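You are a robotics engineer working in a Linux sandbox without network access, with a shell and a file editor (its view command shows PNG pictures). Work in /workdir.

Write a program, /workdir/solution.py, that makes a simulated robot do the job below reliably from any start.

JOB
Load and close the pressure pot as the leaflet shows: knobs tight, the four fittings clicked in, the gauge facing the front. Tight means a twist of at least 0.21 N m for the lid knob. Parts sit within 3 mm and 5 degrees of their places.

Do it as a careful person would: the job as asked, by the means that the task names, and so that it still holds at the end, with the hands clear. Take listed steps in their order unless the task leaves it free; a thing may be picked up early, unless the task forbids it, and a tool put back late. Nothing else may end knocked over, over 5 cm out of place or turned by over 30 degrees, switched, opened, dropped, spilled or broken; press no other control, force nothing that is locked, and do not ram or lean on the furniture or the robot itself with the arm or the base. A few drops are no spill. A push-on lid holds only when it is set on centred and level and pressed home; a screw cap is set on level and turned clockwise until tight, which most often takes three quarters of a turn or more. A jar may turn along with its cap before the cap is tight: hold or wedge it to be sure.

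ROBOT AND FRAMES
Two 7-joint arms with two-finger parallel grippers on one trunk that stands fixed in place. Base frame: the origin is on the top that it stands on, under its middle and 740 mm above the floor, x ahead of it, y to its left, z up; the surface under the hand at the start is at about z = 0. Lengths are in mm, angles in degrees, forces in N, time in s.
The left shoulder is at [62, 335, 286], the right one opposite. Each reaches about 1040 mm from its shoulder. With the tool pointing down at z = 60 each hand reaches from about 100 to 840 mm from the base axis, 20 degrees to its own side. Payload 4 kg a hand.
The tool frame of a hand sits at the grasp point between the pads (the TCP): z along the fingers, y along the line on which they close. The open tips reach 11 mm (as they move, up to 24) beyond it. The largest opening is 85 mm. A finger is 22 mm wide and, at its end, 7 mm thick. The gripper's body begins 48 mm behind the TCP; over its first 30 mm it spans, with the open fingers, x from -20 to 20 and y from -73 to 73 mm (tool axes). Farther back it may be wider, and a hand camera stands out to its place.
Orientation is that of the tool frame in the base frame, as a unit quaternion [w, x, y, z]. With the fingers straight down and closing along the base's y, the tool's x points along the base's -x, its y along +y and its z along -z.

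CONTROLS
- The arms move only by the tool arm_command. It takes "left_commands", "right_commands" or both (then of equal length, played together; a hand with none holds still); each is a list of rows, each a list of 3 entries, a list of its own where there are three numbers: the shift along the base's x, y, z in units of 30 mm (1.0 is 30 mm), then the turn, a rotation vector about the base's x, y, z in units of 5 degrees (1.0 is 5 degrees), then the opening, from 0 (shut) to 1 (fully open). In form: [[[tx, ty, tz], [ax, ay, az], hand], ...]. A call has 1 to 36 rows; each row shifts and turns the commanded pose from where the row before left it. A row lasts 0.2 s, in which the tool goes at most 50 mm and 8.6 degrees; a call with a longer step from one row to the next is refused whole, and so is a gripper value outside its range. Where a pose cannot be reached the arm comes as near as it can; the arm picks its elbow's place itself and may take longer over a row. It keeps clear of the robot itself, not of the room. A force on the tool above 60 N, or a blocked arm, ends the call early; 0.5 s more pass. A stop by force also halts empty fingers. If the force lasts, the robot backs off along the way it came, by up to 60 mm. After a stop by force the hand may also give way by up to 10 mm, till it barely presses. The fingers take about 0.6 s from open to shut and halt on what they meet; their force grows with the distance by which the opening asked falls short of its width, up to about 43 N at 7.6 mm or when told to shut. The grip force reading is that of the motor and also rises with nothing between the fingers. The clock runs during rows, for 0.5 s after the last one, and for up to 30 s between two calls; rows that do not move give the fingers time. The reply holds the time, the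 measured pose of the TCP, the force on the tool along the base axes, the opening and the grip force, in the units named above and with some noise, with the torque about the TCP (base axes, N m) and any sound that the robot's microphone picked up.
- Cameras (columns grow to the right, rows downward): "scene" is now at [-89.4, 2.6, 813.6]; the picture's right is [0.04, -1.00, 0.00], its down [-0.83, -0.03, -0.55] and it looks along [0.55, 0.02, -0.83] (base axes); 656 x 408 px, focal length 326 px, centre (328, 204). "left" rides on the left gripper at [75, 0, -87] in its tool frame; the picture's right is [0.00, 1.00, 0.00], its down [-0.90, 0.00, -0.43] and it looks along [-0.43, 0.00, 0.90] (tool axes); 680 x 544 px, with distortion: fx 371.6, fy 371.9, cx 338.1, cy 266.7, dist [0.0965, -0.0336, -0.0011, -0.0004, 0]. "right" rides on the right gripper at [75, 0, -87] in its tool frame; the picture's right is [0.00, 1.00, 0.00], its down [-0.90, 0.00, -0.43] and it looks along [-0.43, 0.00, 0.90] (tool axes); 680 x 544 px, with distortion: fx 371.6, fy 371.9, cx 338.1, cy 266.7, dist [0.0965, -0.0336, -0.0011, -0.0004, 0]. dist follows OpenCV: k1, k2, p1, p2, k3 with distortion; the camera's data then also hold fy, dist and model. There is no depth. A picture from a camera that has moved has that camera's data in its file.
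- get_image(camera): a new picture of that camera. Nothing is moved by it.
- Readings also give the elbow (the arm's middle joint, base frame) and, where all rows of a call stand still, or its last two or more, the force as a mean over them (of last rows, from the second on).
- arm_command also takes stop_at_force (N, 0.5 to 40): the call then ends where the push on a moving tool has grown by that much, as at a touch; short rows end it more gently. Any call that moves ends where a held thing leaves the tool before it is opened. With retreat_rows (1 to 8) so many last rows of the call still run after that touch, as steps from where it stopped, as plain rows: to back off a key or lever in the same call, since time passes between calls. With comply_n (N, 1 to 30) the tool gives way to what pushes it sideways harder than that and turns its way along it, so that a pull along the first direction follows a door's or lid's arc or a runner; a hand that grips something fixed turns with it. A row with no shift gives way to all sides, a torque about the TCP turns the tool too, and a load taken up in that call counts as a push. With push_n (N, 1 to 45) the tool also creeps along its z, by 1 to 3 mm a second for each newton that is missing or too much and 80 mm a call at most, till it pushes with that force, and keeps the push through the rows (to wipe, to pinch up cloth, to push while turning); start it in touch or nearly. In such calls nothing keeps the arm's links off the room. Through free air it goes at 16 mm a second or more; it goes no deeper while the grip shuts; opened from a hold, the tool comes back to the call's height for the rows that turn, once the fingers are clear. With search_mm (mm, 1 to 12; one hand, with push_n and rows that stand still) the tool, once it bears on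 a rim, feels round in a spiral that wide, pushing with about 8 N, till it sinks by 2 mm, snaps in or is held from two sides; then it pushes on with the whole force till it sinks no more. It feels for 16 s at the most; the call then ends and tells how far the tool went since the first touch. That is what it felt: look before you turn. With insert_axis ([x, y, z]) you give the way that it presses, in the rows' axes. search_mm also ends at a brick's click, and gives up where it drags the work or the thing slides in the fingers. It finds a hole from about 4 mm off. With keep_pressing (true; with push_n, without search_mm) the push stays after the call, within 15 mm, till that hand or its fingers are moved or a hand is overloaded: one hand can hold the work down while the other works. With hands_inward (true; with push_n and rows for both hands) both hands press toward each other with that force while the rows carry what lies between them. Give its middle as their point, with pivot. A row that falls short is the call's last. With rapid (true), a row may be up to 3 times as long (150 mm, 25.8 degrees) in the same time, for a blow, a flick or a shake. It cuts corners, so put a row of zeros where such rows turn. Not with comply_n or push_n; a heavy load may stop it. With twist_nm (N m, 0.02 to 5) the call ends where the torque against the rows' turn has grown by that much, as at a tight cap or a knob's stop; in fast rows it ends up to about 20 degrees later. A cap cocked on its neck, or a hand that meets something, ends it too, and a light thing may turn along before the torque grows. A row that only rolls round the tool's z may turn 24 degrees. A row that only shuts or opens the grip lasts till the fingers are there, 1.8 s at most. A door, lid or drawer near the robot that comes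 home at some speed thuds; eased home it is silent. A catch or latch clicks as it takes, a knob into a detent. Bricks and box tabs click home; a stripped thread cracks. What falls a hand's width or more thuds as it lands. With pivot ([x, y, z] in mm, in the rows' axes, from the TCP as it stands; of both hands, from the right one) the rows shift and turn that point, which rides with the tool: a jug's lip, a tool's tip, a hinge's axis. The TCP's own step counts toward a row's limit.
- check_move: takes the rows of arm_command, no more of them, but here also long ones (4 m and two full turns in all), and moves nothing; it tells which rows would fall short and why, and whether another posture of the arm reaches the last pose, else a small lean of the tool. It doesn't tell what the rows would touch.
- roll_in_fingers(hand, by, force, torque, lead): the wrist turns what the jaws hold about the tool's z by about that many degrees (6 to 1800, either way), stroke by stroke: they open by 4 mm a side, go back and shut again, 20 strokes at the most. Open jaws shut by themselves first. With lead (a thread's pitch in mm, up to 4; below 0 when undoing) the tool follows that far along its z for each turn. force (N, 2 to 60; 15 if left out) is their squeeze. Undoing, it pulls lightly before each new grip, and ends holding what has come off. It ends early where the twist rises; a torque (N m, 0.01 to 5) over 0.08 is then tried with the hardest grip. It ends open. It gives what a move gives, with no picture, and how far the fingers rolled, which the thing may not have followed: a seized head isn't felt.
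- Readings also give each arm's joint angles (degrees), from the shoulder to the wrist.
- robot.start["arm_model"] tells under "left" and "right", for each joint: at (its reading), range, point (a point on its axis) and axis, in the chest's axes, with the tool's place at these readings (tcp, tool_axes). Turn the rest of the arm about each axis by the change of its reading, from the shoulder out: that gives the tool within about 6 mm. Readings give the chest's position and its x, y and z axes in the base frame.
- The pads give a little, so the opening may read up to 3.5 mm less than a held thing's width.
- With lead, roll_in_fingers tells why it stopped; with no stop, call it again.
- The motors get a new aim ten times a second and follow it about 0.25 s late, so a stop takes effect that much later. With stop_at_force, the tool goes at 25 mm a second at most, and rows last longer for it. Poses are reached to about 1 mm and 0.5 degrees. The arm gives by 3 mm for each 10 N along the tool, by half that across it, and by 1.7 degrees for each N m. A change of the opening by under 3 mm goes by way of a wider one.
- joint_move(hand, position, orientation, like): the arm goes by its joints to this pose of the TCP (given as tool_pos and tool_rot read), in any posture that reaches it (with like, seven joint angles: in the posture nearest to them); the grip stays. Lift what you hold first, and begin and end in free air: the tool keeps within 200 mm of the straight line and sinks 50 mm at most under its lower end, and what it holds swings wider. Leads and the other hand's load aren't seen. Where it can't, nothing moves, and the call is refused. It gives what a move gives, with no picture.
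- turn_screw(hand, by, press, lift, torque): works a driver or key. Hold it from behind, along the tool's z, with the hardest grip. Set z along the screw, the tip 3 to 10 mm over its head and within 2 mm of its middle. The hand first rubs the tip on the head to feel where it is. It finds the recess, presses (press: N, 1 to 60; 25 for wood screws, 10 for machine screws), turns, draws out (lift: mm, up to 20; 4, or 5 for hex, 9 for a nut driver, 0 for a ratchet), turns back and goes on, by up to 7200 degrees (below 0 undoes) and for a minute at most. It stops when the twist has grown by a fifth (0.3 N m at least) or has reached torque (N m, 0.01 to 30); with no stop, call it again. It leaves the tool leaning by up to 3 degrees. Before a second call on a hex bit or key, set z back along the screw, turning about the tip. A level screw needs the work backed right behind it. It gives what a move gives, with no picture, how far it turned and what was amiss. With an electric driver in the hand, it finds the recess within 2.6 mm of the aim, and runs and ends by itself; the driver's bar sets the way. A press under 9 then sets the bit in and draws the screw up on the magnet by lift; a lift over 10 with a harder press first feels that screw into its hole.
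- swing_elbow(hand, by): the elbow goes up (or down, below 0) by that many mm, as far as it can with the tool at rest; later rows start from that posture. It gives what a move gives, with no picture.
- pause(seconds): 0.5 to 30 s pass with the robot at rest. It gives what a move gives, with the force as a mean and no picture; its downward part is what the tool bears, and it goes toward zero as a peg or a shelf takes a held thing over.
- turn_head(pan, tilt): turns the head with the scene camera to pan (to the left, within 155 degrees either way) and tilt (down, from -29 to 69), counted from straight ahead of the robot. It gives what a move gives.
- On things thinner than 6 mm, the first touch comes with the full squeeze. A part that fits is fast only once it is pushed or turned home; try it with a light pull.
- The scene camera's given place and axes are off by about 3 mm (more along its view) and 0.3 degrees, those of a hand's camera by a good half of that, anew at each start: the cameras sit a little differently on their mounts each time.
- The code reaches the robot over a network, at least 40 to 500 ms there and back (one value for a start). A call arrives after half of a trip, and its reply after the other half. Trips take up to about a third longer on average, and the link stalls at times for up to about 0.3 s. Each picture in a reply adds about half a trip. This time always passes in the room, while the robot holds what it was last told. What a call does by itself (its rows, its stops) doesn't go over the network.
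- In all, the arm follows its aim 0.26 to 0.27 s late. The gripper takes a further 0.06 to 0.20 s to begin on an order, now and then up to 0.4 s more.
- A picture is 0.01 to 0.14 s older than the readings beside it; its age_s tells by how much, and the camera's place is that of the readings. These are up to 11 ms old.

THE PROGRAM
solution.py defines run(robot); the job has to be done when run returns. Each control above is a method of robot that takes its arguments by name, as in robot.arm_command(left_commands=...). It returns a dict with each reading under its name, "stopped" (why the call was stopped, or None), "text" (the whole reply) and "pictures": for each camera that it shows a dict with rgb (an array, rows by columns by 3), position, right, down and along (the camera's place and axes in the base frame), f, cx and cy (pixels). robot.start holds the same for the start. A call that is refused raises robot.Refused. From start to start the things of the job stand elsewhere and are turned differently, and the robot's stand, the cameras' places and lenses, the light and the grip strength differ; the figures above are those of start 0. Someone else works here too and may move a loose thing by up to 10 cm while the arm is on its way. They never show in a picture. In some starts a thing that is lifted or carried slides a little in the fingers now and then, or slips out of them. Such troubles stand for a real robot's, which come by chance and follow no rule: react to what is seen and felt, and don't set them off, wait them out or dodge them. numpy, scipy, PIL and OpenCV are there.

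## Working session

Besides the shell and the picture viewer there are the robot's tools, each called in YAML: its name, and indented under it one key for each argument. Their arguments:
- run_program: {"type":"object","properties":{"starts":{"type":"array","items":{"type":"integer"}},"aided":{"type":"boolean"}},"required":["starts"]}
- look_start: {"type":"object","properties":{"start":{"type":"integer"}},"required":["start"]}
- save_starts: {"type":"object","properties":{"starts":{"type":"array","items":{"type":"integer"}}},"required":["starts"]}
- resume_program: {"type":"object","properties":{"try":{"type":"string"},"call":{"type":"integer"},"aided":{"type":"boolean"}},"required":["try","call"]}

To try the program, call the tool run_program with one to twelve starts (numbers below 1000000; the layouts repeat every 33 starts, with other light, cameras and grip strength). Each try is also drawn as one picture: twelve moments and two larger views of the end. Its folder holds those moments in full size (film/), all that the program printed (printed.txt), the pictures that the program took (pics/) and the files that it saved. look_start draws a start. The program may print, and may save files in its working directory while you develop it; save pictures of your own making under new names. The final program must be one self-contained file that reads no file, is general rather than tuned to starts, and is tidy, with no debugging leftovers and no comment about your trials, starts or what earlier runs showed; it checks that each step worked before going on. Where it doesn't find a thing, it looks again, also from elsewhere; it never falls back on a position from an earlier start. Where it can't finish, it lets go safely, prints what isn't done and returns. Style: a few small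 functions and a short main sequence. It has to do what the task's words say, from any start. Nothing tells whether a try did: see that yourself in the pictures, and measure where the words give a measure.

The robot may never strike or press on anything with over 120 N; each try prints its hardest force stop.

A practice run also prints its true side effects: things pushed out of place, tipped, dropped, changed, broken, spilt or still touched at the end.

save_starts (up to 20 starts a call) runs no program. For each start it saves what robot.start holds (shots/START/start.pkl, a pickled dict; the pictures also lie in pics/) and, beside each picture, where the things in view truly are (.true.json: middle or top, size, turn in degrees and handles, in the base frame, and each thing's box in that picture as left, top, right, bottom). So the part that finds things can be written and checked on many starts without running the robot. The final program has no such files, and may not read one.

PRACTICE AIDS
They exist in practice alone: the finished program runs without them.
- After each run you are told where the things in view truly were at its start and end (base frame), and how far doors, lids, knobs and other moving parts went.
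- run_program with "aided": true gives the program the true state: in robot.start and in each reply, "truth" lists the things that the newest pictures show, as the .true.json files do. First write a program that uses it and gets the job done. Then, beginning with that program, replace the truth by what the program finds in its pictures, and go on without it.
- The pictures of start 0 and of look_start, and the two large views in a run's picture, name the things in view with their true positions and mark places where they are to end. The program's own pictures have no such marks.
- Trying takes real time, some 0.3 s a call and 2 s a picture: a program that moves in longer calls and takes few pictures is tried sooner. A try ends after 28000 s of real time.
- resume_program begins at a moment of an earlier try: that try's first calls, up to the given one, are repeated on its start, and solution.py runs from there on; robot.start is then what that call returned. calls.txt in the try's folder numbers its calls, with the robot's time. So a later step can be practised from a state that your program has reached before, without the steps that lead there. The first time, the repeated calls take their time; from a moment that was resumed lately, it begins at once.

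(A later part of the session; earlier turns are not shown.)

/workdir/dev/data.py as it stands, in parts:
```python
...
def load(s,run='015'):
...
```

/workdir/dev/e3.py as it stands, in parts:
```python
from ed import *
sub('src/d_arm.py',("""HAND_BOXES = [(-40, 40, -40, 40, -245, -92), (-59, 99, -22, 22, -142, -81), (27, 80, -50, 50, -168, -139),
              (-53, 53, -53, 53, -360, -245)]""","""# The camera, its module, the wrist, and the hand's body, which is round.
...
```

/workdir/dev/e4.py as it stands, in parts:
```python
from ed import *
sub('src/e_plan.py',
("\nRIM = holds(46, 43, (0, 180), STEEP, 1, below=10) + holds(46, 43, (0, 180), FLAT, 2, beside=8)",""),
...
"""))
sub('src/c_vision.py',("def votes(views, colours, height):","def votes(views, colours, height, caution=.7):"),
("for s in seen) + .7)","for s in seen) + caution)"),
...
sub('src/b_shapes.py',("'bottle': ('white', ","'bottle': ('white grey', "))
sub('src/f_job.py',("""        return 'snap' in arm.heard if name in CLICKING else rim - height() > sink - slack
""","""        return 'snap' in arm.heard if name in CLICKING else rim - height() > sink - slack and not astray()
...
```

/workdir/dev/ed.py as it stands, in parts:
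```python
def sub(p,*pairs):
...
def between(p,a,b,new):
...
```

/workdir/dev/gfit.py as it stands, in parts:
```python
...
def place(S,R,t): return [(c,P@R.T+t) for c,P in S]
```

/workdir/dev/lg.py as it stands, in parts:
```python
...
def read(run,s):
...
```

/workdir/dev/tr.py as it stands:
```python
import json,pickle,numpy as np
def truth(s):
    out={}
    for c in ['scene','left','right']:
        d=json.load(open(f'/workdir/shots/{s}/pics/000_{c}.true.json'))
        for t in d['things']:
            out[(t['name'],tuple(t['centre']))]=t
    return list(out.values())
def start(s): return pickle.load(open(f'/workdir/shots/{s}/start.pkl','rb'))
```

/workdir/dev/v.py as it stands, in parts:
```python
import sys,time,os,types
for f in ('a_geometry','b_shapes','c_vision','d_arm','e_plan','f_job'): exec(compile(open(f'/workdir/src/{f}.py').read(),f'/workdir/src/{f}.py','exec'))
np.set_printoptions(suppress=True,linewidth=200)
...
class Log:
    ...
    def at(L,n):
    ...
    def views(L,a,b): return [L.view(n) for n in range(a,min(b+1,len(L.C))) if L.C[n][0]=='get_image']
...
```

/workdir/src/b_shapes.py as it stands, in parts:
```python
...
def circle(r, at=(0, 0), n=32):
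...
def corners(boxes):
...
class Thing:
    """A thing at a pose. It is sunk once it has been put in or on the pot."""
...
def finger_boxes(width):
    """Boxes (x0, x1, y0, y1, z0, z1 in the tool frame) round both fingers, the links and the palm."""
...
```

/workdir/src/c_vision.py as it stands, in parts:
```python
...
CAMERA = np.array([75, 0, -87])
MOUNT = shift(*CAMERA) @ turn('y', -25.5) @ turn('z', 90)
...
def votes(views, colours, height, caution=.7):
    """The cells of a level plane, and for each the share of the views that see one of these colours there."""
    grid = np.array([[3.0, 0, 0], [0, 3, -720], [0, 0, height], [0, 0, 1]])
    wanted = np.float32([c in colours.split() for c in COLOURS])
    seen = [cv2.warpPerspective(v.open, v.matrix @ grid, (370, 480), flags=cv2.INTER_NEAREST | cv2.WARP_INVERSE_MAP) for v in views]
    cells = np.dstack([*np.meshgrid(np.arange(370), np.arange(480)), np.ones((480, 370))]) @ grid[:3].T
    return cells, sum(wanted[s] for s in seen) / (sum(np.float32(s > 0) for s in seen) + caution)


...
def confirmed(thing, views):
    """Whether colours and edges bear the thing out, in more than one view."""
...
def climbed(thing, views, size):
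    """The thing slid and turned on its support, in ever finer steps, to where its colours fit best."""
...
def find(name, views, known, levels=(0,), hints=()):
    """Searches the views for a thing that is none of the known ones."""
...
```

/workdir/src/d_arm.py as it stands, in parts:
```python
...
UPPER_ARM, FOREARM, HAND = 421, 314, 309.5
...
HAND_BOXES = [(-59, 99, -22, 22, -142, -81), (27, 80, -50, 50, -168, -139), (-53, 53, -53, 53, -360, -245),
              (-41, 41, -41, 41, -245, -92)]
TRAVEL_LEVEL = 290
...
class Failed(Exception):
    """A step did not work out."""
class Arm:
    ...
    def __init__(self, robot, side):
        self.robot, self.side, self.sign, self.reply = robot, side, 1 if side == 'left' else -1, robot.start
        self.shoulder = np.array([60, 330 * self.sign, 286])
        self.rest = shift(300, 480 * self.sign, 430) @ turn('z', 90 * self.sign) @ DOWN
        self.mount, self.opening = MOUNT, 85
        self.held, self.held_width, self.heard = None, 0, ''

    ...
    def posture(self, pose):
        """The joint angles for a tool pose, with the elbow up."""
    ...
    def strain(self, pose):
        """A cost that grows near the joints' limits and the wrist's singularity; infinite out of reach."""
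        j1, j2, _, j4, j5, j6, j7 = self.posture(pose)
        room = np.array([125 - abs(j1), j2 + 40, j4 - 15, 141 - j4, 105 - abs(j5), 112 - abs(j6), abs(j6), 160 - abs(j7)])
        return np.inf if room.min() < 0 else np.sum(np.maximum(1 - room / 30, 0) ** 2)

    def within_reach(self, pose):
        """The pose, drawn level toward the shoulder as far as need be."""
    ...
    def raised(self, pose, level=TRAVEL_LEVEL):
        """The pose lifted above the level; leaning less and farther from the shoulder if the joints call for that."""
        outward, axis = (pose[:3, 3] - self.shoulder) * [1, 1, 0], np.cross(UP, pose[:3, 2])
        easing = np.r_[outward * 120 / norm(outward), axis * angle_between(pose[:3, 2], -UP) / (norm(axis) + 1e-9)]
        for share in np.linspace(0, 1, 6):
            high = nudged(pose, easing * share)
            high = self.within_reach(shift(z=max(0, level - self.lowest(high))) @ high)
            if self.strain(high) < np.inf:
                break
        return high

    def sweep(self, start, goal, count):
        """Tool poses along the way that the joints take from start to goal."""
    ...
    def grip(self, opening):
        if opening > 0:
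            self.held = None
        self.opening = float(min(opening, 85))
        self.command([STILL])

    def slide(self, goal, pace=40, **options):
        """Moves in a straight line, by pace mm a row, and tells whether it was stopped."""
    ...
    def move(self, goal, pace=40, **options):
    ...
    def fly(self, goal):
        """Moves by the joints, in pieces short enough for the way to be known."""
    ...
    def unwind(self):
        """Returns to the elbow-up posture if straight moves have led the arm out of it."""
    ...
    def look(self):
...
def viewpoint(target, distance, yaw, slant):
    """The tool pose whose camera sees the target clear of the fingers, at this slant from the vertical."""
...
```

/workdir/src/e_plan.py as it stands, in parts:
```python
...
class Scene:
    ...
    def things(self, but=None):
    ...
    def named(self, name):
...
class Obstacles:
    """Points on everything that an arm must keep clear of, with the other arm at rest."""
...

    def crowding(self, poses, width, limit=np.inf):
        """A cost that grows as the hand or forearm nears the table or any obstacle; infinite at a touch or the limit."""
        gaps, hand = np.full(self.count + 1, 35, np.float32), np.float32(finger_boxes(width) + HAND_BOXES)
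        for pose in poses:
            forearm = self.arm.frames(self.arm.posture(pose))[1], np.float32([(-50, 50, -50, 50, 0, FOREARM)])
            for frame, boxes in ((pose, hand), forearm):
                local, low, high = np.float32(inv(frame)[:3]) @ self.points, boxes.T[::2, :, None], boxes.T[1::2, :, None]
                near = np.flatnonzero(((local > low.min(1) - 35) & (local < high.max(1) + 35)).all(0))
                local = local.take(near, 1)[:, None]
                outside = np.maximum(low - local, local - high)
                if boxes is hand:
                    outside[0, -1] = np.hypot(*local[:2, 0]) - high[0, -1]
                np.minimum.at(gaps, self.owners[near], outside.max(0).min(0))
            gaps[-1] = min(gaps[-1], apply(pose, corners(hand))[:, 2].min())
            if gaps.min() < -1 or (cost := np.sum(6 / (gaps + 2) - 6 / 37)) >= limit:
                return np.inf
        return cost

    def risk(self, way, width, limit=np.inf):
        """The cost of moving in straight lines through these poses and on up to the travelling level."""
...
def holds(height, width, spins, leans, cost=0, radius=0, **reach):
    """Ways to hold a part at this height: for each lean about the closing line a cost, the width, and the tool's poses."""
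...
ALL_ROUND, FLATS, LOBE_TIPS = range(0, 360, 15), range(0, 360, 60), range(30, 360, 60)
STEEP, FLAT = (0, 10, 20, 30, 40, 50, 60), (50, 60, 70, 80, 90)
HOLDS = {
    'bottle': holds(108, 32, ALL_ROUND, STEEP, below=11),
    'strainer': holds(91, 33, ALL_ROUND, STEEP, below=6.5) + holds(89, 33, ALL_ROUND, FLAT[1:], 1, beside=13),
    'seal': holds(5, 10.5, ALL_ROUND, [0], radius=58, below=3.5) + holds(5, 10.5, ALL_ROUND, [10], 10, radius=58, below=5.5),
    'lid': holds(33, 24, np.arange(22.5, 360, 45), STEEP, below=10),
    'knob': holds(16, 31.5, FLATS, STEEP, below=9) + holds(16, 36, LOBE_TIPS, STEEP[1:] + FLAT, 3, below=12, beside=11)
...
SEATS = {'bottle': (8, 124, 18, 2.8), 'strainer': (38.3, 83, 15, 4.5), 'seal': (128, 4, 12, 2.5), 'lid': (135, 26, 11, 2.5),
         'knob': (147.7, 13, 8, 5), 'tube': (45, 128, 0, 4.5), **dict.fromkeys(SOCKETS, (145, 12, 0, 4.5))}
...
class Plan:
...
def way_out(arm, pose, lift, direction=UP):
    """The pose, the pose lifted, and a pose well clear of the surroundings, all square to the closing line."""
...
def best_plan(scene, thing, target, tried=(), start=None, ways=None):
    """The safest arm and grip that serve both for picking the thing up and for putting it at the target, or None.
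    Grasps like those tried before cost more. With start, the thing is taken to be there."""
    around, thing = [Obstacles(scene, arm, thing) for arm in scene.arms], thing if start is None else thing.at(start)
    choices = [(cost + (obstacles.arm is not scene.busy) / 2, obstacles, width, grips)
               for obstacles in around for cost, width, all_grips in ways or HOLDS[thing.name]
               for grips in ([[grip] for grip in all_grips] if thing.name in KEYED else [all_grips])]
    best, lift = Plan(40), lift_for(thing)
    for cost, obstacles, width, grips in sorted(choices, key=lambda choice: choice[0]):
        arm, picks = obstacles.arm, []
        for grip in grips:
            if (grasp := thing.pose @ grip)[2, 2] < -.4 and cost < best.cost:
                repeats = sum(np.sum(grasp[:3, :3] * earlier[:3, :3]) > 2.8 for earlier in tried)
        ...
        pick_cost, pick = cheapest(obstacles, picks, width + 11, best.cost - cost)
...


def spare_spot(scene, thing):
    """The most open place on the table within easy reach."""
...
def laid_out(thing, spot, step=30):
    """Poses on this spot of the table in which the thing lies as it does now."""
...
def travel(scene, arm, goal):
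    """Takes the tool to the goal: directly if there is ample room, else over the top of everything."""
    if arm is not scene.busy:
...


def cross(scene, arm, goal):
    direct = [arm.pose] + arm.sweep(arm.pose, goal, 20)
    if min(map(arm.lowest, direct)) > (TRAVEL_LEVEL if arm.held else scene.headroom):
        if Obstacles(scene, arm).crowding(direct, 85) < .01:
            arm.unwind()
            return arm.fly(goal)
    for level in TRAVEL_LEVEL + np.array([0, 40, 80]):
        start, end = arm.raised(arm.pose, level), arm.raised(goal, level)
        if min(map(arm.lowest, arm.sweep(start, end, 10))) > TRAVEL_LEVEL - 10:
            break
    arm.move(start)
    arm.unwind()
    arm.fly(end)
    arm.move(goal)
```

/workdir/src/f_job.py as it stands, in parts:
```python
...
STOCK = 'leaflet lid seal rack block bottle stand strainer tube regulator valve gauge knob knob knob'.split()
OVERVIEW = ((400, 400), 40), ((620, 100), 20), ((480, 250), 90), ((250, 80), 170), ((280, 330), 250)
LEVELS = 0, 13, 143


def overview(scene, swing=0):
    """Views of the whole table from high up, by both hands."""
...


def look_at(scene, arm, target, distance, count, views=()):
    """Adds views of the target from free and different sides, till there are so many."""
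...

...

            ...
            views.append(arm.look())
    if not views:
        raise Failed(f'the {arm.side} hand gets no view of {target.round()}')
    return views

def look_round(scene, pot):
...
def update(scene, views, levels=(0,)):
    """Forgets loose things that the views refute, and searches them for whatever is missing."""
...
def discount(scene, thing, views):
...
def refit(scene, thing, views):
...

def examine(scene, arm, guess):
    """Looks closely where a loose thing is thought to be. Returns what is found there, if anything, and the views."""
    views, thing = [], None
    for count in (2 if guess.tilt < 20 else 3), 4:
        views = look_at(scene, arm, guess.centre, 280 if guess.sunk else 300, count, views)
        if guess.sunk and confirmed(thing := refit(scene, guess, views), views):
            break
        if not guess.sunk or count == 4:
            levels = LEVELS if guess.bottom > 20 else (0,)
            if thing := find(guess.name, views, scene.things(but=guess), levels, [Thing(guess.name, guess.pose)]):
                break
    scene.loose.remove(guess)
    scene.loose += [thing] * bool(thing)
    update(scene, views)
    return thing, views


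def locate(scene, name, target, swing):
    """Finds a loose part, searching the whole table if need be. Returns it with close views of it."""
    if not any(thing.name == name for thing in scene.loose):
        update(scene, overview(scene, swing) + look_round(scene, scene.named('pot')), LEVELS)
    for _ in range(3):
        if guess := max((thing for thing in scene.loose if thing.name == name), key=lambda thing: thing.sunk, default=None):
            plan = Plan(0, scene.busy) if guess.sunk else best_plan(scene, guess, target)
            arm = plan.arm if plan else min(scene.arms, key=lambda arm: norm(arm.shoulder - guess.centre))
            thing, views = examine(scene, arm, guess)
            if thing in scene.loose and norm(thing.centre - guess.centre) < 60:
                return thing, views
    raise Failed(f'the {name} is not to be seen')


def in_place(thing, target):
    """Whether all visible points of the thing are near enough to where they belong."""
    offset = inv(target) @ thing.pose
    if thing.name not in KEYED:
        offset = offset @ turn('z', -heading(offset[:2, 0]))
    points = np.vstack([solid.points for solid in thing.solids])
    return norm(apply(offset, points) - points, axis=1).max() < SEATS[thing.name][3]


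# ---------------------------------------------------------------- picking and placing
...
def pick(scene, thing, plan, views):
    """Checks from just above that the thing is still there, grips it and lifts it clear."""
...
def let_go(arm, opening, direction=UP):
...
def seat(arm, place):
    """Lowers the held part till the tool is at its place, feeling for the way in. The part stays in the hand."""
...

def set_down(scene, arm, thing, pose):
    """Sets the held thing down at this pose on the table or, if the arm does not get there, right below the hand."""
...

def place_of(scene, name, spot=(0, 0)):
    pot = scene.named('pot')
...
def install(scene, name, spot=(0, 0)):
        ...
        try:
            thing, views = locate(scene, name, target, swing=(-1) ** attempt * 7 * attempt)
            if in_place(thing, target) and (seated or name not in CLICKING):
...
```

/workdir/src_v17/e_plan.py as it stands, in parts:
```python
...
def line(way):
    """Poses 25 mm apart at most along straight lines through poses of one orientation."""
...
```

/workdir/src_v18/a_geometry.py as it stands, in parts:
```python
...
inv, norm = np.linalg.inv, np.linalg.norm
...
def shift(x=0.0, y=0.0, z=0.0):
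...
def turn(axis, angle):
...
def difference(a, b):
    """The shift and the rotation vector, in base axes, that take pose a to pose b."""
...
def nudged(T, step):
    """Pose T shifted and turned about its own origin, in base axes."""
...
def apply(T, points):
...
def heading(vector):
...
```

View /workdir/runs/021_start34/film.png

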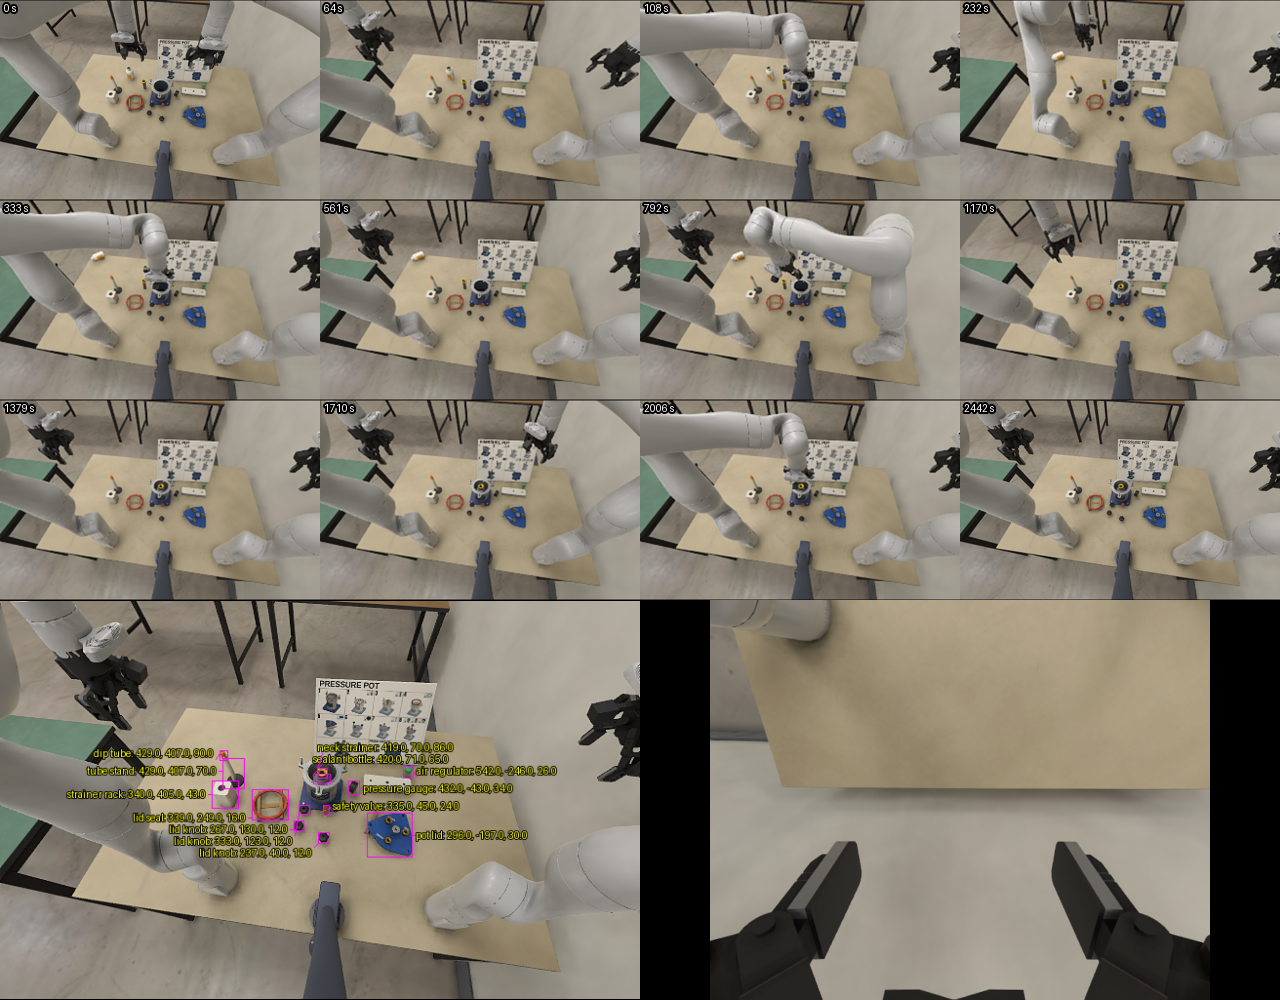

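```bash
cd /workdir/dev; cat > cov.py <<'E'
from v import *
L=Log(21,34); sc=L.at(60); V=L.views(1,40); v0=V[0]
mask=(v0.classes>0).astype(np.float32)
def cover(poses):
    grid=np.array([[-0,-3.0,0,1150],[-3,0,0,1000]])
    G=np.array([[0,-3.0,1150],[-3,0,1000],[0,0,10],[0,0,1]]); tot=0
    for p in poses:
        M=v0.K@inv(p@MOUNT)[:3]@G
        s=cv2.warpPerspective(mask,M,(667,480),flags=cv2.INTER_NEAREST|cv2.WARP_INVERSE_MAP)
        uu,vv=np.meshgrid(np.arange(667),np.arange(480)); P=np.dstack([uu,vv,np.ones_like(uu)])@G[:3].T
        d=norm(P-apply(p,CAMERA),axis=2); tot=tot+s*(d<900)*((np.dstack([uu,vv,np.ones_like(uu)])@M[2])>0)
    im=cv2.applyColorMap(np.uint8(np.clip(tot,0,6)*42),cv2.COLORMAP_JET)[...,::-1].copy()
    for x in range(-200,1150,100): cv2.line(im,(0,int((1150-x)/3)),(667,int((1150-x)/3)),(255,255,255) if x==0 else (90,90,90),1)
    for y in range(-900,1000,100): cv2.line(im,(int((1000-y)/3),0),(int((1000-y)/3),480),(255,255,255) if y==0 else (90,90,90),1)
    for sy in(330,-330): cv2.circle(im,(int((1000-sy)/3),int((1150-60)/3)),300,(255,255,255),1)
    return im
def poses(O,swing=0):
    r=[]
    for arm in sc.arms:
        for (x,y),yaw in O:
            p=viewpoint((x,y*arm.sign,0),520,yaw*arm.sign+swing,20)
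            if arm.strain(p)<np.inf: r.append(p)
            else: print('out',arm.side,x,y,yaw,swing)
    return r
if __name__=='__main__':
    OUT=eval(sys.argv[1])
    ims=[cover(poses(OVERVIEW)),cover(poses(OVERVIEW,-7)+poses(OUT,-7))]
    cv2.imwrite('v.png',np.hstack(ims)[...,::-1])
E
python cov.py "((600,560),50),((330,680),90),((60,620),130),((760,250),0)"
```

```text
out left 760 250 0 -7
out right 760 250 0 -7
```

View /workdir/dev/v.png

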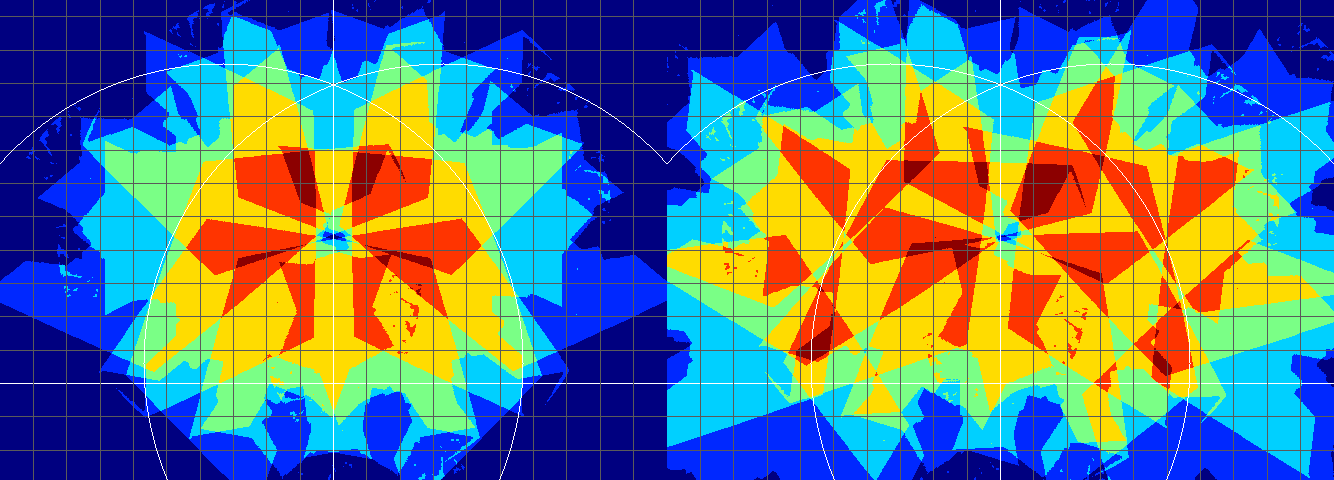

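```bash
cd /workdir/dev; cat > rooms.py <<'E'
import cv2,pickle,numpy as np
ims=[]
for s in range(33):
    st=pickle.load(open(f'/workdir/shots/{s}/start.pkl','rb')); p=st['pictures']['scene']; im=p['rgb'].copy()
    def pr(P):
        d=np.array(P)-p['position']; z=d@p['along']; return (int(p['cx']+p['f']*(d@p['right'])/z),int(p['cy']+p['f']*(d@p['down'])/z))
    for y in(-700,700): cv2.line(im,pr((-100,y,-740)),pr((2000,y,-740)),(255,0,0),2); cv2.line(im,pr((-100,y,0)),pr((900,y,0)),(0,0,255),1)
    im=cv2.resize(im,(320,199),interpolation=cv2.INTER_AREA); cv2.putText(im,str(s),(5,20),0,.7,(255,255,0),2); ims.append(im)
ims+=[ims[0]*0]*3
cv2.imwrite('v.png',np.vstack([np.hstack(ims[i:i+6]) for i in range(0,36,6)])[...,::-1])
E
python rooms.py
```

```text
(no output)
```

View /workdir/dev/v.png

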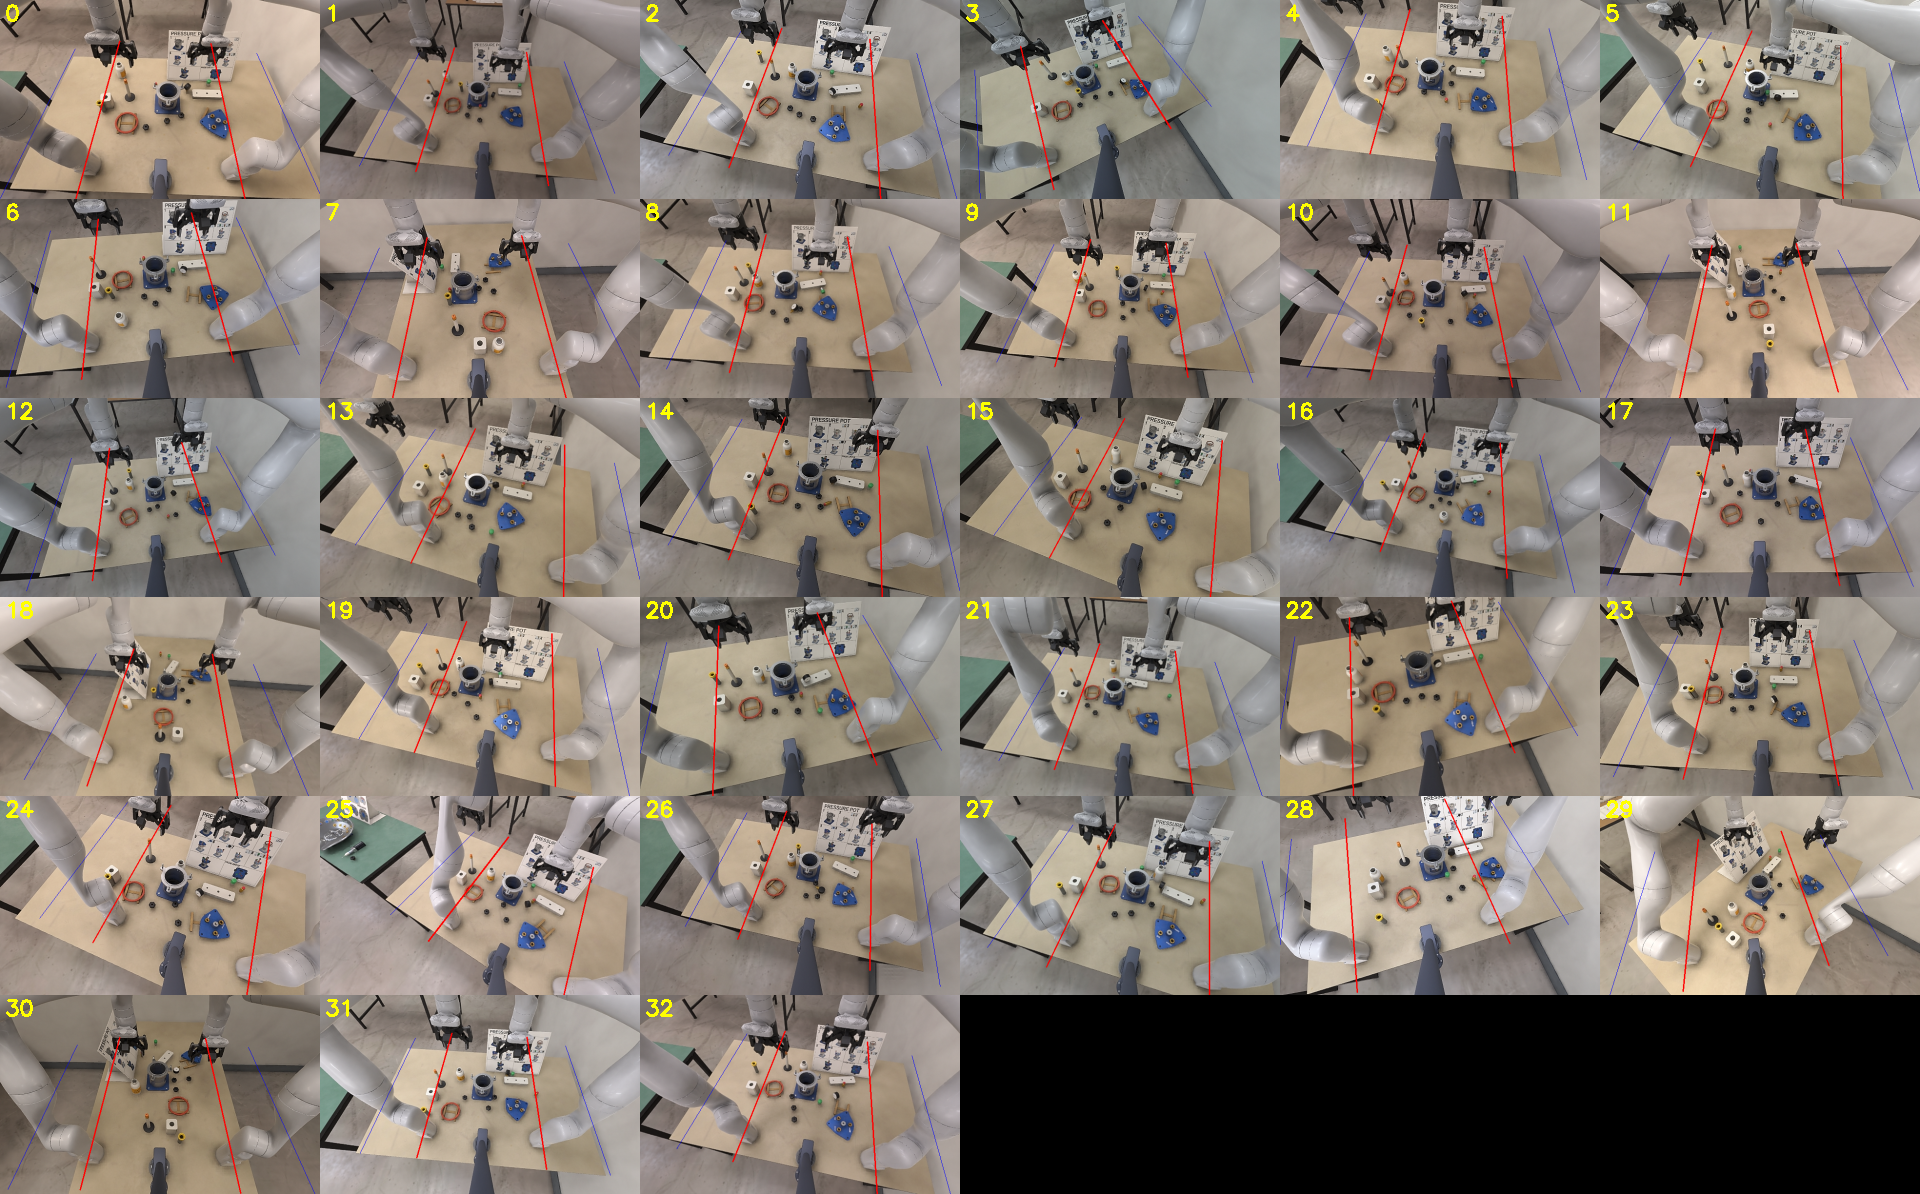

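```bash
cd /workdir/dev; cat > cov2.py <<'E'
from cov import *
def P(O,swing=0):
    r=[]
    for arm in sc.arms:
        for (x,y),yaw in O:
            p=viewpoint((x,y*arm.sign,0),600,yaw*arm.sign+swing,35)
            ext=apply(p,corners(finger_boxes(85)+HAND_BOXES))
            if arm.side=='left': print(x,y,yaw,swing,round(arm.strain(p),1),ext.min(0).round(),ext.max(0).round(),arm.posture(p).round())
            if arm.strain(p)<np.inf: r.append(p)
    return r
OUT=eval(sys.argv[1])
ims=[cover(P(OUT)),cover(poses(OVERVIEW,-7)+P(OUT,-7))]; P(OUT,14)
cv2.imwrite('v.png',np.hstack(ims)[...,::-1])
E
python cov2.py "((820,200),0),((680,580),50),((330,720),90),((30,650),135),((0,120),190)"
```

```text
820 200 0 0 inf [394. 127. 425.] [602. 273. 793.] [ 18.  15.   0.  69.   7.  75. 162.]
680 580 50 0 0.0 [366. 220. 425.] [583. 446. 793.] [  4.  11.   0.  75.  18.  82. 126.]
330 720 90 0 0.1 [257. 294. 425.] [403. 502. 793.] [-7. -6.  0. 92. 22. 91. 98.]
30 650 135 0 0.6 [146. 311. 425.] [369. 534. 793.] [-17. -11.   0.  96.  20. 105.  65.]
0 120 190 0 0.9 [211.  89. 425.] [429. 246. 793.] [ 27.   2.   0.  85. -14. 111. -40.]
820 200 0 -7 inf [391. 157. 425.] [607. 308. 793.] [ 12.  14.   0.  70.   2.  74. 175.]
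680 580 50 -7 0.1 [332. 251. 425.] [557. 472. 793.] [ -1.   6.   0.  80.  15.  78. 137.]
330 720 90 -7 0.1 [222. 291. 425.] [373. 507. 793.] [ -9. -11.   0.  96.  21.  89. 106.]
30 650 135 -7 0.7 [119. 282. 425.] [334. 509. 793.] [-11. -16.   0. 100.  20. 106.  67.]
0 120 190 -7 1.0 [216.  60. 425.] [428. 208. 793.] [ 33.   5.   0.  81. -14. 111. -39.]
820 200 0 14 0.1 [394.  46. 425.] [614. 213. 793.] [ 28.  22.   0.  59.  15.  82. 138.]
680 580 50 14 0.1 [446. 174. 425.] [641. 401. 793.] [  9.  22.   0.  59.  21.  92. 109.]
330 720 90 14 0.2 [317. 294. 425.] [484. 514. 793.] [-7.  6.  0. 80. 22. 96. 85.]
30 650 135 14 0.6 [194. 385. 425.] [422. 590. 793.] [-26.  -1.   0.  87.  19. 105.  60.]
0 120 190 14 0.9 [185. 150. 425.] [411. 342. 793.] [ 14.  -5.   0.  91. -14. 111. -41.]
```

View /workdir/dev/v.png

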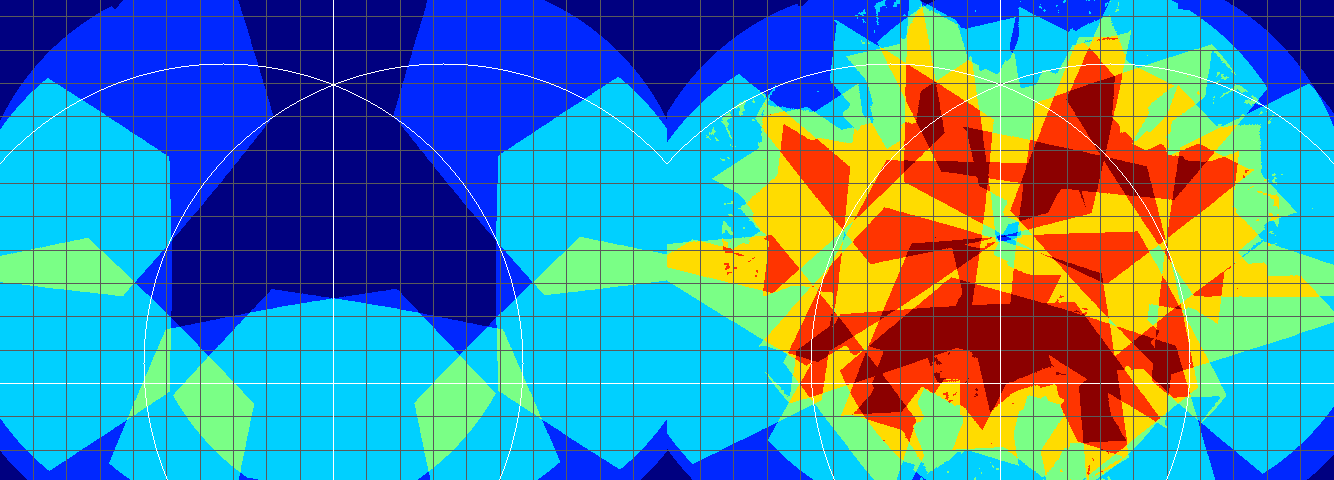

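```bash
cd /workdir; cp -r src src_v21; cat dev/ed.py; cat > dev/e30.py <<'E'
from ed import *
S='/workdir/src/'
sub(S+'c_vision.py',
("grid = np.array([[3.0, 0, 0], [0, 3, -720], [0, 0, height], [0, 0, 1]])","grid, size = np.array([[3.0, 0, -150], [0, 3, -870], [0, 0, height], [0, 0, 1]]), (410, 580)"),
("v.matrix @ grid, (370, 480), flags","v.matrix @ grid, size, flags"),
("cells = np.dstack([*np.meshgrid(np.arange(370), np.arange(480)), np.ones((480, 370))]) @ grid[:3].T","cells = np.dstack(np.meshgrid(*map(np.arange, size), 1)) @ grid[:3].T"))
sub(S+'d_arm.py',
("self.held, self.held_width, self.heard = None, 0, ''","self.held, self.held_width, self.released, self.heard = None, 0, None, ''"),
('''        """A cost that grows near the joints' limits and the wrist's singularity; infinite out of reach."""''',
 '''        """A cost that grows near the joints' limits, the wrist's singularity and far out to the side, where a wall
        may be; infinite out of reach."""'''),
("        return np.inf if room.min() < 0 else np.sum(np.maximum(1 - room / 30, 0) ** 2)",
 "        aside = max(abs(pose[1, 3]), abs(apply(pose, (0, 0, -HAND))[1]), 520) - 520\n        return np.inf if room.min() < 0 else np.sum(np.maximum(1 - room / 30, 0) ** 2) + aside / 30"),
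('''        """The pose lifted above the level; leaning less and farther from the shoulder if the joints call for that."""''',
 '''        """The pose lifted to the level on its way up; it leans less and moves outward if the joints call for that."""'''),
("shift(z=max(0, level - self.lowest(high))) @ high)","shift(z=max(0, max(level, TRAVEL_LEVEL) - self.lowest(high))) @ high)"),
("                break\n        return high\n","""                break
        if level >= TRAVEL_LEVEL:
            return high
        return nudged(pose, difference(pose, high) * np.interp(level, [self.lowest(pose), self.lowest(high)], [0, 1]))
"""),
("""        if opening > 0:
            self.held = None
""","""        if opening > 0 and self.held:
            self.held, self.released = None, self.held.at(self.pose @ self.held.pose)
"""))
sub(S+'e_plan.py',
("""        gaps, hand = np.full(self.count + 1, 35, np.float32), np.float32(finger_boxes(width) + HAND_BOXES)
""","""        load = [np.percentile(self.arm.held.points, (0, 100), 0).T.ravel()] if self.arm.held and laden else []
        gaps, hand = np.full(self.count + 1, 35, np.float32), np.float32(load + finger_boxes(width) + HAND_BOXES)
"""),
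("def crowding(self, poses, width, limit=np.inf):","def crowding(self, poses, width, limit=np.inf, laden=False):"),
("""    'strainer': holds(91,""","""    'lying bottle': holds(50, 56, ALL_ROUND, FLAT[:-1], -3, beside=22),  # by the neck, its weight would turn it
    'strainer': holds(91,"""),
("""    choices = [(cost + (obstacles.arm""","""    ways = ways or HOLDS['lying bottle' if thing.name == 'bottle' and thing.tilt > 20 else thing.name]
    choices = [(cost + (obstacles.arm"""),
("in ways or HOLDS[thing.name]\n","in ways\n"),
('''    """Takes the tool to the goal: directly if there is ample room, else over the top of everything."""''','''    """Takes the tool to the goal, after the other arm has made room."""'''))
s=open(S+'e_plan.py').read(); s=s[:s.index('def cross(')]+'''def cross(scene, arm, goal):
    """Takes the tool up, across and down to the goal; no higher than ample room calls for."""
    obstacles, least = Obstacles(scene, arm), scene.headroom + 20 * bool(arm.held)
    for level in range(least + 1, TRAVEL_LEVEL + 100, 20):
        start, end = arm.raised(arm.pose, level), arm.raised(goal, level)
        way = [start] + arm.sweep(start, end, 20)
        lowest = min(map(arm.lowest, way))
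        if lowest > TRAVEL_LEVEL - 10 or lowest > least - 5 and obstacles.crowding(way, 85, laden=True) < .06:
            break
    if not np.allclose(start, arm.pose):
        arm.move(start)
    arm.unwind()
    arm.fly(end)
    if not np.allclose(end, goal):
        arm.move(goal)


'''
open(S+'e_plan.py','w').write(s)
sub(S+'f_job.py',
("""OVERVIEW = ((400, 400), 40), ((620, 100), 20), ((480, 250), 90), ((250, 80), 170), ((280, 330), 250)
LEVELS = 0, 13, 143
""","""# Where the left hand looks (the right one mirrors it): spot and heading; then the distance and slant for all of them.
MIDDLE = [(400, 400, 40), (620, 100, 20), (480, 250, 90), (250, 80, 170), (280, 330, 250)], 520, 20
OUTSKIRTS = [(0, 120, 180), (30, 620, 135), (330, 720, 90), (680, 580, 50), (820, 200, 20)], 600, 35
LEVELS = 0, 13, 122, 143
"""))
between(S+'f_job.py','def overview(','def look_at(','''def overview(scene, swing=0, parts=(MIDDLE,)):
    """Views of these parts of the table from high up, by both hands."""
    views = []
    for arm, (stations, distance, slant) in itertools.product(scene.arms, parts):
        for x, y, yaw in stations:
            pose = viewpoint((x, y * arm.sign, 0), distance, yaw * arm.sign + swing, slant)
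            if arm.strain(pose) < 3:
                with contextlib.suppress(Failed):
                    travel(scene, arm, pose)
                    views.append(arm.look())
    return views


''')
sub(S+'f_job.py',
("""    if not views:
        raise Failed(f'the {arm.side} hand gets no view of {target.round()}')
""",""))
between(S+'f_job.py','def examine(','def in_place(','''def examine(scene, arm, guess):
    """Looks closely where a loose thing is thought to be. Returns what is found there, if anything, and the views."""
    views, thing = [], None
    for count in (2 if guess.tilt < 20 else 3), 4:
        if not (views := look_at(scene, arm, guess.centre, 280 if guess.sunk else 300, count, views)):
            break
        discount(scene, guess, views)
        if guess.sunk and confirmed(thing := refit(scene, climbed(guess, views, 80) if count == 4 else guess, views), views):
            break
        if not guess.sunk or count == 4:
            levels = LEVELS if guess.bottom > 20 or count == 4 else (0,)
            if thing := find(guess.name, views, scene.things(but=guess), levels, [Thing(guess.name, guess.pose)]):
                break
    scene.loose.remove(guess)
    scene.loose += [thing] * bool(thing)
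    if views:
        update(scene, views)
    return thing, views


def locate(scene, name, target, swing):
    """Finds a loose part and returns it with close views of it. If it is lost, it may have fallen into its place,
    or else lie anywhere on the table."""
    searches = [lambda: scene.loose.append(Thing(name, target, True)),
                lambda: update(scene, overview(scene, swing, (MIDDLE, OUTSKIRTS)) + look_round(scene), LEVELS)]
    for _ in range(6):
        while not (guesses := [thing for thing in scene.loose if thing.name == name]) and searches:
            searches.pop(0)()
        if not guesses:
            break
        guess = min(guesses, key=lambda thing: norm(thing.pose[:3, 3] - target[:3, 3]))
        plan = Plan(0, scene.busy) if guess.sunk else best_plan(scene, guess, target)
        arm = plan.arm if plan else min(scene.arms, key=lambda arm: norm(arm.shoulder - guess.centre))
        thing, views = examine(scene, arm, guess)
        if thing in scene.loose and norm(thing.centre - guess.centre) < 60:
            return thing, views
    raise Failed(f'the {name} is not to be seen')


''')
sub(S+'f_job.py',("look_round(scene), LEVELS)]","look_round(scene, scene.named('pot')), LEVELS)]"),
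("swing=(-1) ** attempt * 7 * attempt","swing=(-1) ** attempt * 3 * attempt"))
between(S+'f_job.py','def set_down(','def place_of(','''def set_down(scene, arm, pose):
    """Sets the held thing down at this pose on the table or, if the arm does not get there, right below the hand."""
    with contextlib.suppress(Failed):
        travel(scene, arm, way_out(arm, pose @ inv(arm.held.pose), 15)[2])
    if arm.held:
        with contextlib.suppress(Failed):
            arm.slide(shift(z=-2 - arm.lowest(arm.pose)) @ arm.pose, 4, stop_at_force=4)
    let_go(arm, arm.held_width + 12)


def transfer(scene, thing, views, plan, target):
    """Picks the thing up and leaves it where the plan says, or after a mishap on the spare spot.
    Tells whether it has gone into its place."""
    arm, arm.released = plan.arm, None
    try:
        pick(scene, thing, plan, views)
        if norm(plan.target[:3, 3] - target[:3, 3]) > 1:
            set_down(scene, arm, plan.target)
            return False
        travel(scene, arm, arm.within_reach(shift(z=SEATS[thing.name][1] + 50) @ plan.target @ plan.grip))
        seat(arm, plan.target @ plan.grip)
        let_go(arm, arm.width + 9)
        return 'pop' not in arm.heard
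    finally:
        if arm.held:
            obstacles = Obstacles(scene, arm, thing)
            set_down(scene, arm, min(laid_out(thing, spare_spot(scene, thing)), key=lambda pose: obstacles.risk(
                way_out(arm, shift(z=5) @ pose @ plan.grip, 15), arm.width + 12)))
        if arm.released:
            thing.pose, thing.sunk = landing(arm.released, target)


def landing(thing, target):
    """Where to look for a thing that has left the hand: in its place if it was near it, else on the table below."""
    if norm(thing.pose[:2, 3] - target[:2, 3]) < 70:
        return shift(*target[:3, 3]) @ turn('z', heading(thing.pose[:3, 0])), True
    return shift(z=-thing.bottom) @ thing.pose, False


''')
E
cd dev; python e30.py; grep -n "OVERVIEW\|set_down\|overview" *.py | grep -v "^e[0-9]" | head -20; cat all.sh; cat p2.py
```

```text
def sub(p,*pairs):
    p='/workdir/'+p; s=open(p).read()
    for a,b in pairs:
        assert a in s,(p,a)
        s=s.replace(a,b)
    open(p,'w').write(s)
def between(p,a,b,new):
    p='/workdir/'+p; s=open(p).read(); i=s.index(a); j=s.index(b,i) if b else len(s); open(p,'w').write(s[:i]+new+s[j:])
cov.py:27:    ims=[cover(poses(OVERVIEW)),cover(poses(OVERVIEW,-7)+poses(OUT,-7))]
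cov2.py:12:ims=[cover(P(OUT)),cover(poses(OVERVIEW,-7)+P(OUT,-7))]; P(OUT,14)
fake.py:8:        print(arm.side,sw,[round(float(arm.strain(viewpoint((x,y*arm.sign,0),520,yaw*arm.sign+sw,20))),1) for (x,y),yaw in OVERVIEW])
tail.py:51:_wrap('overview',None,lambda *a:_say('overview'))
tail.py:63:_wrap('set_down',None,lambda *a:_say('SET DOWN'))
export OMP_NUM_THREADS=1 OPENBLAS_NUM_THREADS=1; (python3 $1 3 4 5 7 8 11 > o1.txt 2>&1 &  python3 $1 14 18 20 21 29 30 > o2.txt 2>&1; wait); cat o1.txt o2.txt
# planner stress test: one part dropped at a random place
from p1 import *
from scipy.spatial import cKDTree
for s in map(int,sys.argv[1:]):
    rng=np.random.default_rng(s); sc=scene_of(s); pot=sc.named('pot').pose; out=[]
    for n,xy in JOB:
        t=[x for x in sc.loose if x.name==n][0]; tg=pot@shift(*xy,SEATS[n][0]); R=list(rests(n))
        if len(R)>1 and n!='bottle':
            tree=cKDTree(np.vstack([apply(x.pose,SURFACES[x.name]) for x in sc.things(t)]))
            for k in range(2):
                while True:
                    r=R[rng.integers(1,len(R))]; t.pose=shift(*(pot[:2,3]+rng.normal(0,110,2)))@turn('z',rng.uniform(0,360))@r.pose
                    P=apply(t.pose,SURFACES[n])
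                    if tree.query(P)[0].min()>3 and np.abs(apply(inv(pot),P)[:,:2]).max(1).min()>76: break
                t0=time.time(); pl=any_plan(sc,t,tg,[]); d=tree.query(P)[0].min()
                out.append(desc(pl,t,tg)+f' t{t.tilt:.0f} d{d:.0f} p{norm(t.centre[:2]-pot[:2,3]):.0f} {time.time()-t0:.0f}s')
        sc.loose.remove(t); sc.placed.append(Thing(n,tg,True))
    print(s,' | '.join(out),flush=True)Traceback (most recent call last):
  File "/workdir/dev/e30.py", line 3, in <module>
    sub(S+'c_vision.py',
    ~~~^^^^^^^^^^^^^^^^^
    ("grid = np.array([[3.0, 0, 0], [0, 3, -720], [0, 0, height], [0, 0, 1]])","grid, size = np.array([[3.0, 0, -150], [0, 3, -870], [0, 0, height], [0, 0, 1]]), (410, 580)"),
    ^^^^^^^^^^^^^^^^^^^^^^^^^^^^^^^^^^^^^^^^^^^^^^^^^^^^^^^^^^^^^^^^^^^^^^^^^^^^^^^^^^^^^^^^^^^^^^^^^^^^^^^^^^^^^^^^^^^^^^^^^^^^^^^^^^^^^^^^^^^^^^^^^^^^^^^^^^^^^^^^^^^^^^^^^^^
    ("v.matrix @ grid, (370, 480), flags","v.matrix @ grid, size, flags"),
    ^^^^^^^^^^^^^^^^^^^^^^^^^^^^^^^^^^^^^^^^^^^^^^^^^^^^^^^^^^^^^^^^^^^^^^
    ("cells = np.dstack([*np.meshgrid(np.arange(370), np.arange(480)), np.ones((480, 370))]) @ grid[:3].T","cells = np.dstack(np.meshgrid(*map(np.arange, size), 1)) @ grid[:3].T"))
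    ^^^^^^^^^^^^^^^^^^^^^^^^^^^^^^^^^^^^^^^^^^^^^^^^^^^^^^^^^^^^^^^^^^^^^^^^^^^^^^^^^^^^^^^^^^^^^^^^^^^^^^^^^^^^^^^^^^^^^^^^^^^^^^^^^^^^^^^^^^^^^^^^^^^^^^^^^^^^^^^^^^^^^^^^^^^^^^^^
  File "/workdir/dev/ed.py", line 2, in sub
    p='/workdir/'+p; s=open(p).read()
                       ~~~~^^^
FileNotFoundError: [Errno 2] No such file or directory: '/workdir//workdir/src/c_vision.py'
```

```bash
cd /workdir/dev; sed -i "s#^S='/workdir/src/'#S='src/'#; s#open(S+#open('/workdir/'+S+#g; s#if norm(thing.pose\[:2, 3\] - target\[:2, 3\]) < 70:#if norm(thing.pose[:2, 3] - target[:2, 3]) < 70 and thing.pose[2, 3] > target[2, 3] - 15:#" e30.py; python e30.py; diff -r ../src ../src_v21 | grep -c '^[<>]'; cat p1.py; cat fake.py | head -40
```

```text
133
from v import *
import tr
def scene_of(s):
    robot=types.SimpleNamespace(start=tr.start(s)); sc=Scene(robot)
    K,M=pickle.load(open(f'known{s}.pkl','rb'))
    for n,p in K[1:]: (sc.fixed if n=='pot' else sc.loose).append(Thing(n,p))
    tk=sc.cloud(); sc.table=cv2.convexHull(np.float32(tk[tk[:,2]<30,:2])); return sc
def desc(pl,t,tg):
    if pl is None: return '!!'+t.name
    g=t.pose@pl.grip; e=pl.target@pl.grip
    return f'{t.name[:4]} {pl.arm.side[0]} c{pl.cost:.1f} l{angle_between(-g[:3,2],UP):.0f}/{angle_between(-e[:3,2],UP):.0f}'+(' side' if pl.retreat[2]<.999 else '')+(f' R{t.at(pl.target).tilt:.0f}' if not in_place(t.at(pl.target),tg) else '')
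JOB=[(n,(0,0)) for n in ('bottle','strainer','seal','lid')]+[('knob',s) for s in STUDS]+[('tube',(0,0))]+list(SOCKETS.items())
if __name__=='__main__':
  for s in map(int,sys.argv[1:]):
    sc=scene_of(s); pot=sc.named('pot').pose; out=[]; t0=time.time()
    for n,xy in JOB:
        t=[x for x in sc.loose if x.name==n][0]
        if t.tilt>12 and n not in KEYED: t.pose=shift(*t.pose[:3,3])@turn('z',heading(t.pose[:3,2]))@turn('y',t.tilt)
        tg=pot@shift(*xy,SEATS[n][0]); pl=any_plan(sc,t,tg,[])
        if pl is None or pl.cost>4: out.append(desc(pl,t,tg))
        sc.loose.remove(t); sc.placed.append(Thing(n,tg,True))
    print(s,' | '.join(out),f'{time.time()-t0:.0f}s',flush=True)
# kinematic stand-in: checks the code paths of travel/look_at without the simulator
from v import *
import tr
from p1 import scene_of
sc=scene_of(3)
for arm in sc.arms:
    for sw in (0,30,-30):
        print(arm.side,sw,[round(float(arm.strain(viewpoint((x,y*arm.sign,0),520,yaw*arm.sign+sw,20))),1) for (x,y),yaw in OVERVIEW])
    print(arm.strain(arm.rest),arm.posture(arm.rest).round())
LOG,th=load(8); K,M=pickle.load(open('known8.pkl','rb')); known=[Thing(*k) for k in K]; A=[mkview(l,m) for l,m in zip(LOG,M)]
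V=[v for v,l in zip(A,LOG) if l['tag'] in('survey','pot')]; W=[v for v,l in zip(A,LOG) if 'gauge' in l['tag']]
ims=[]
for X in (V,W):
    for v in X: v.discount(known)
    cells,share=votes(X,'wood',12); ims.append(cv2.resize(np.dstack([np.uint8(share*255)]*2+[np.uint8(share>.6)*255]),None,fx=1.2,fy=1.2))
mont(ims+[cv2.resize(W[0].rgb,None,fx=.65,fy=.65)],3); print([ (t['name'],t['centre'],t['size'],t['yaw']) for t in th if 'rest' in t['name']])
```

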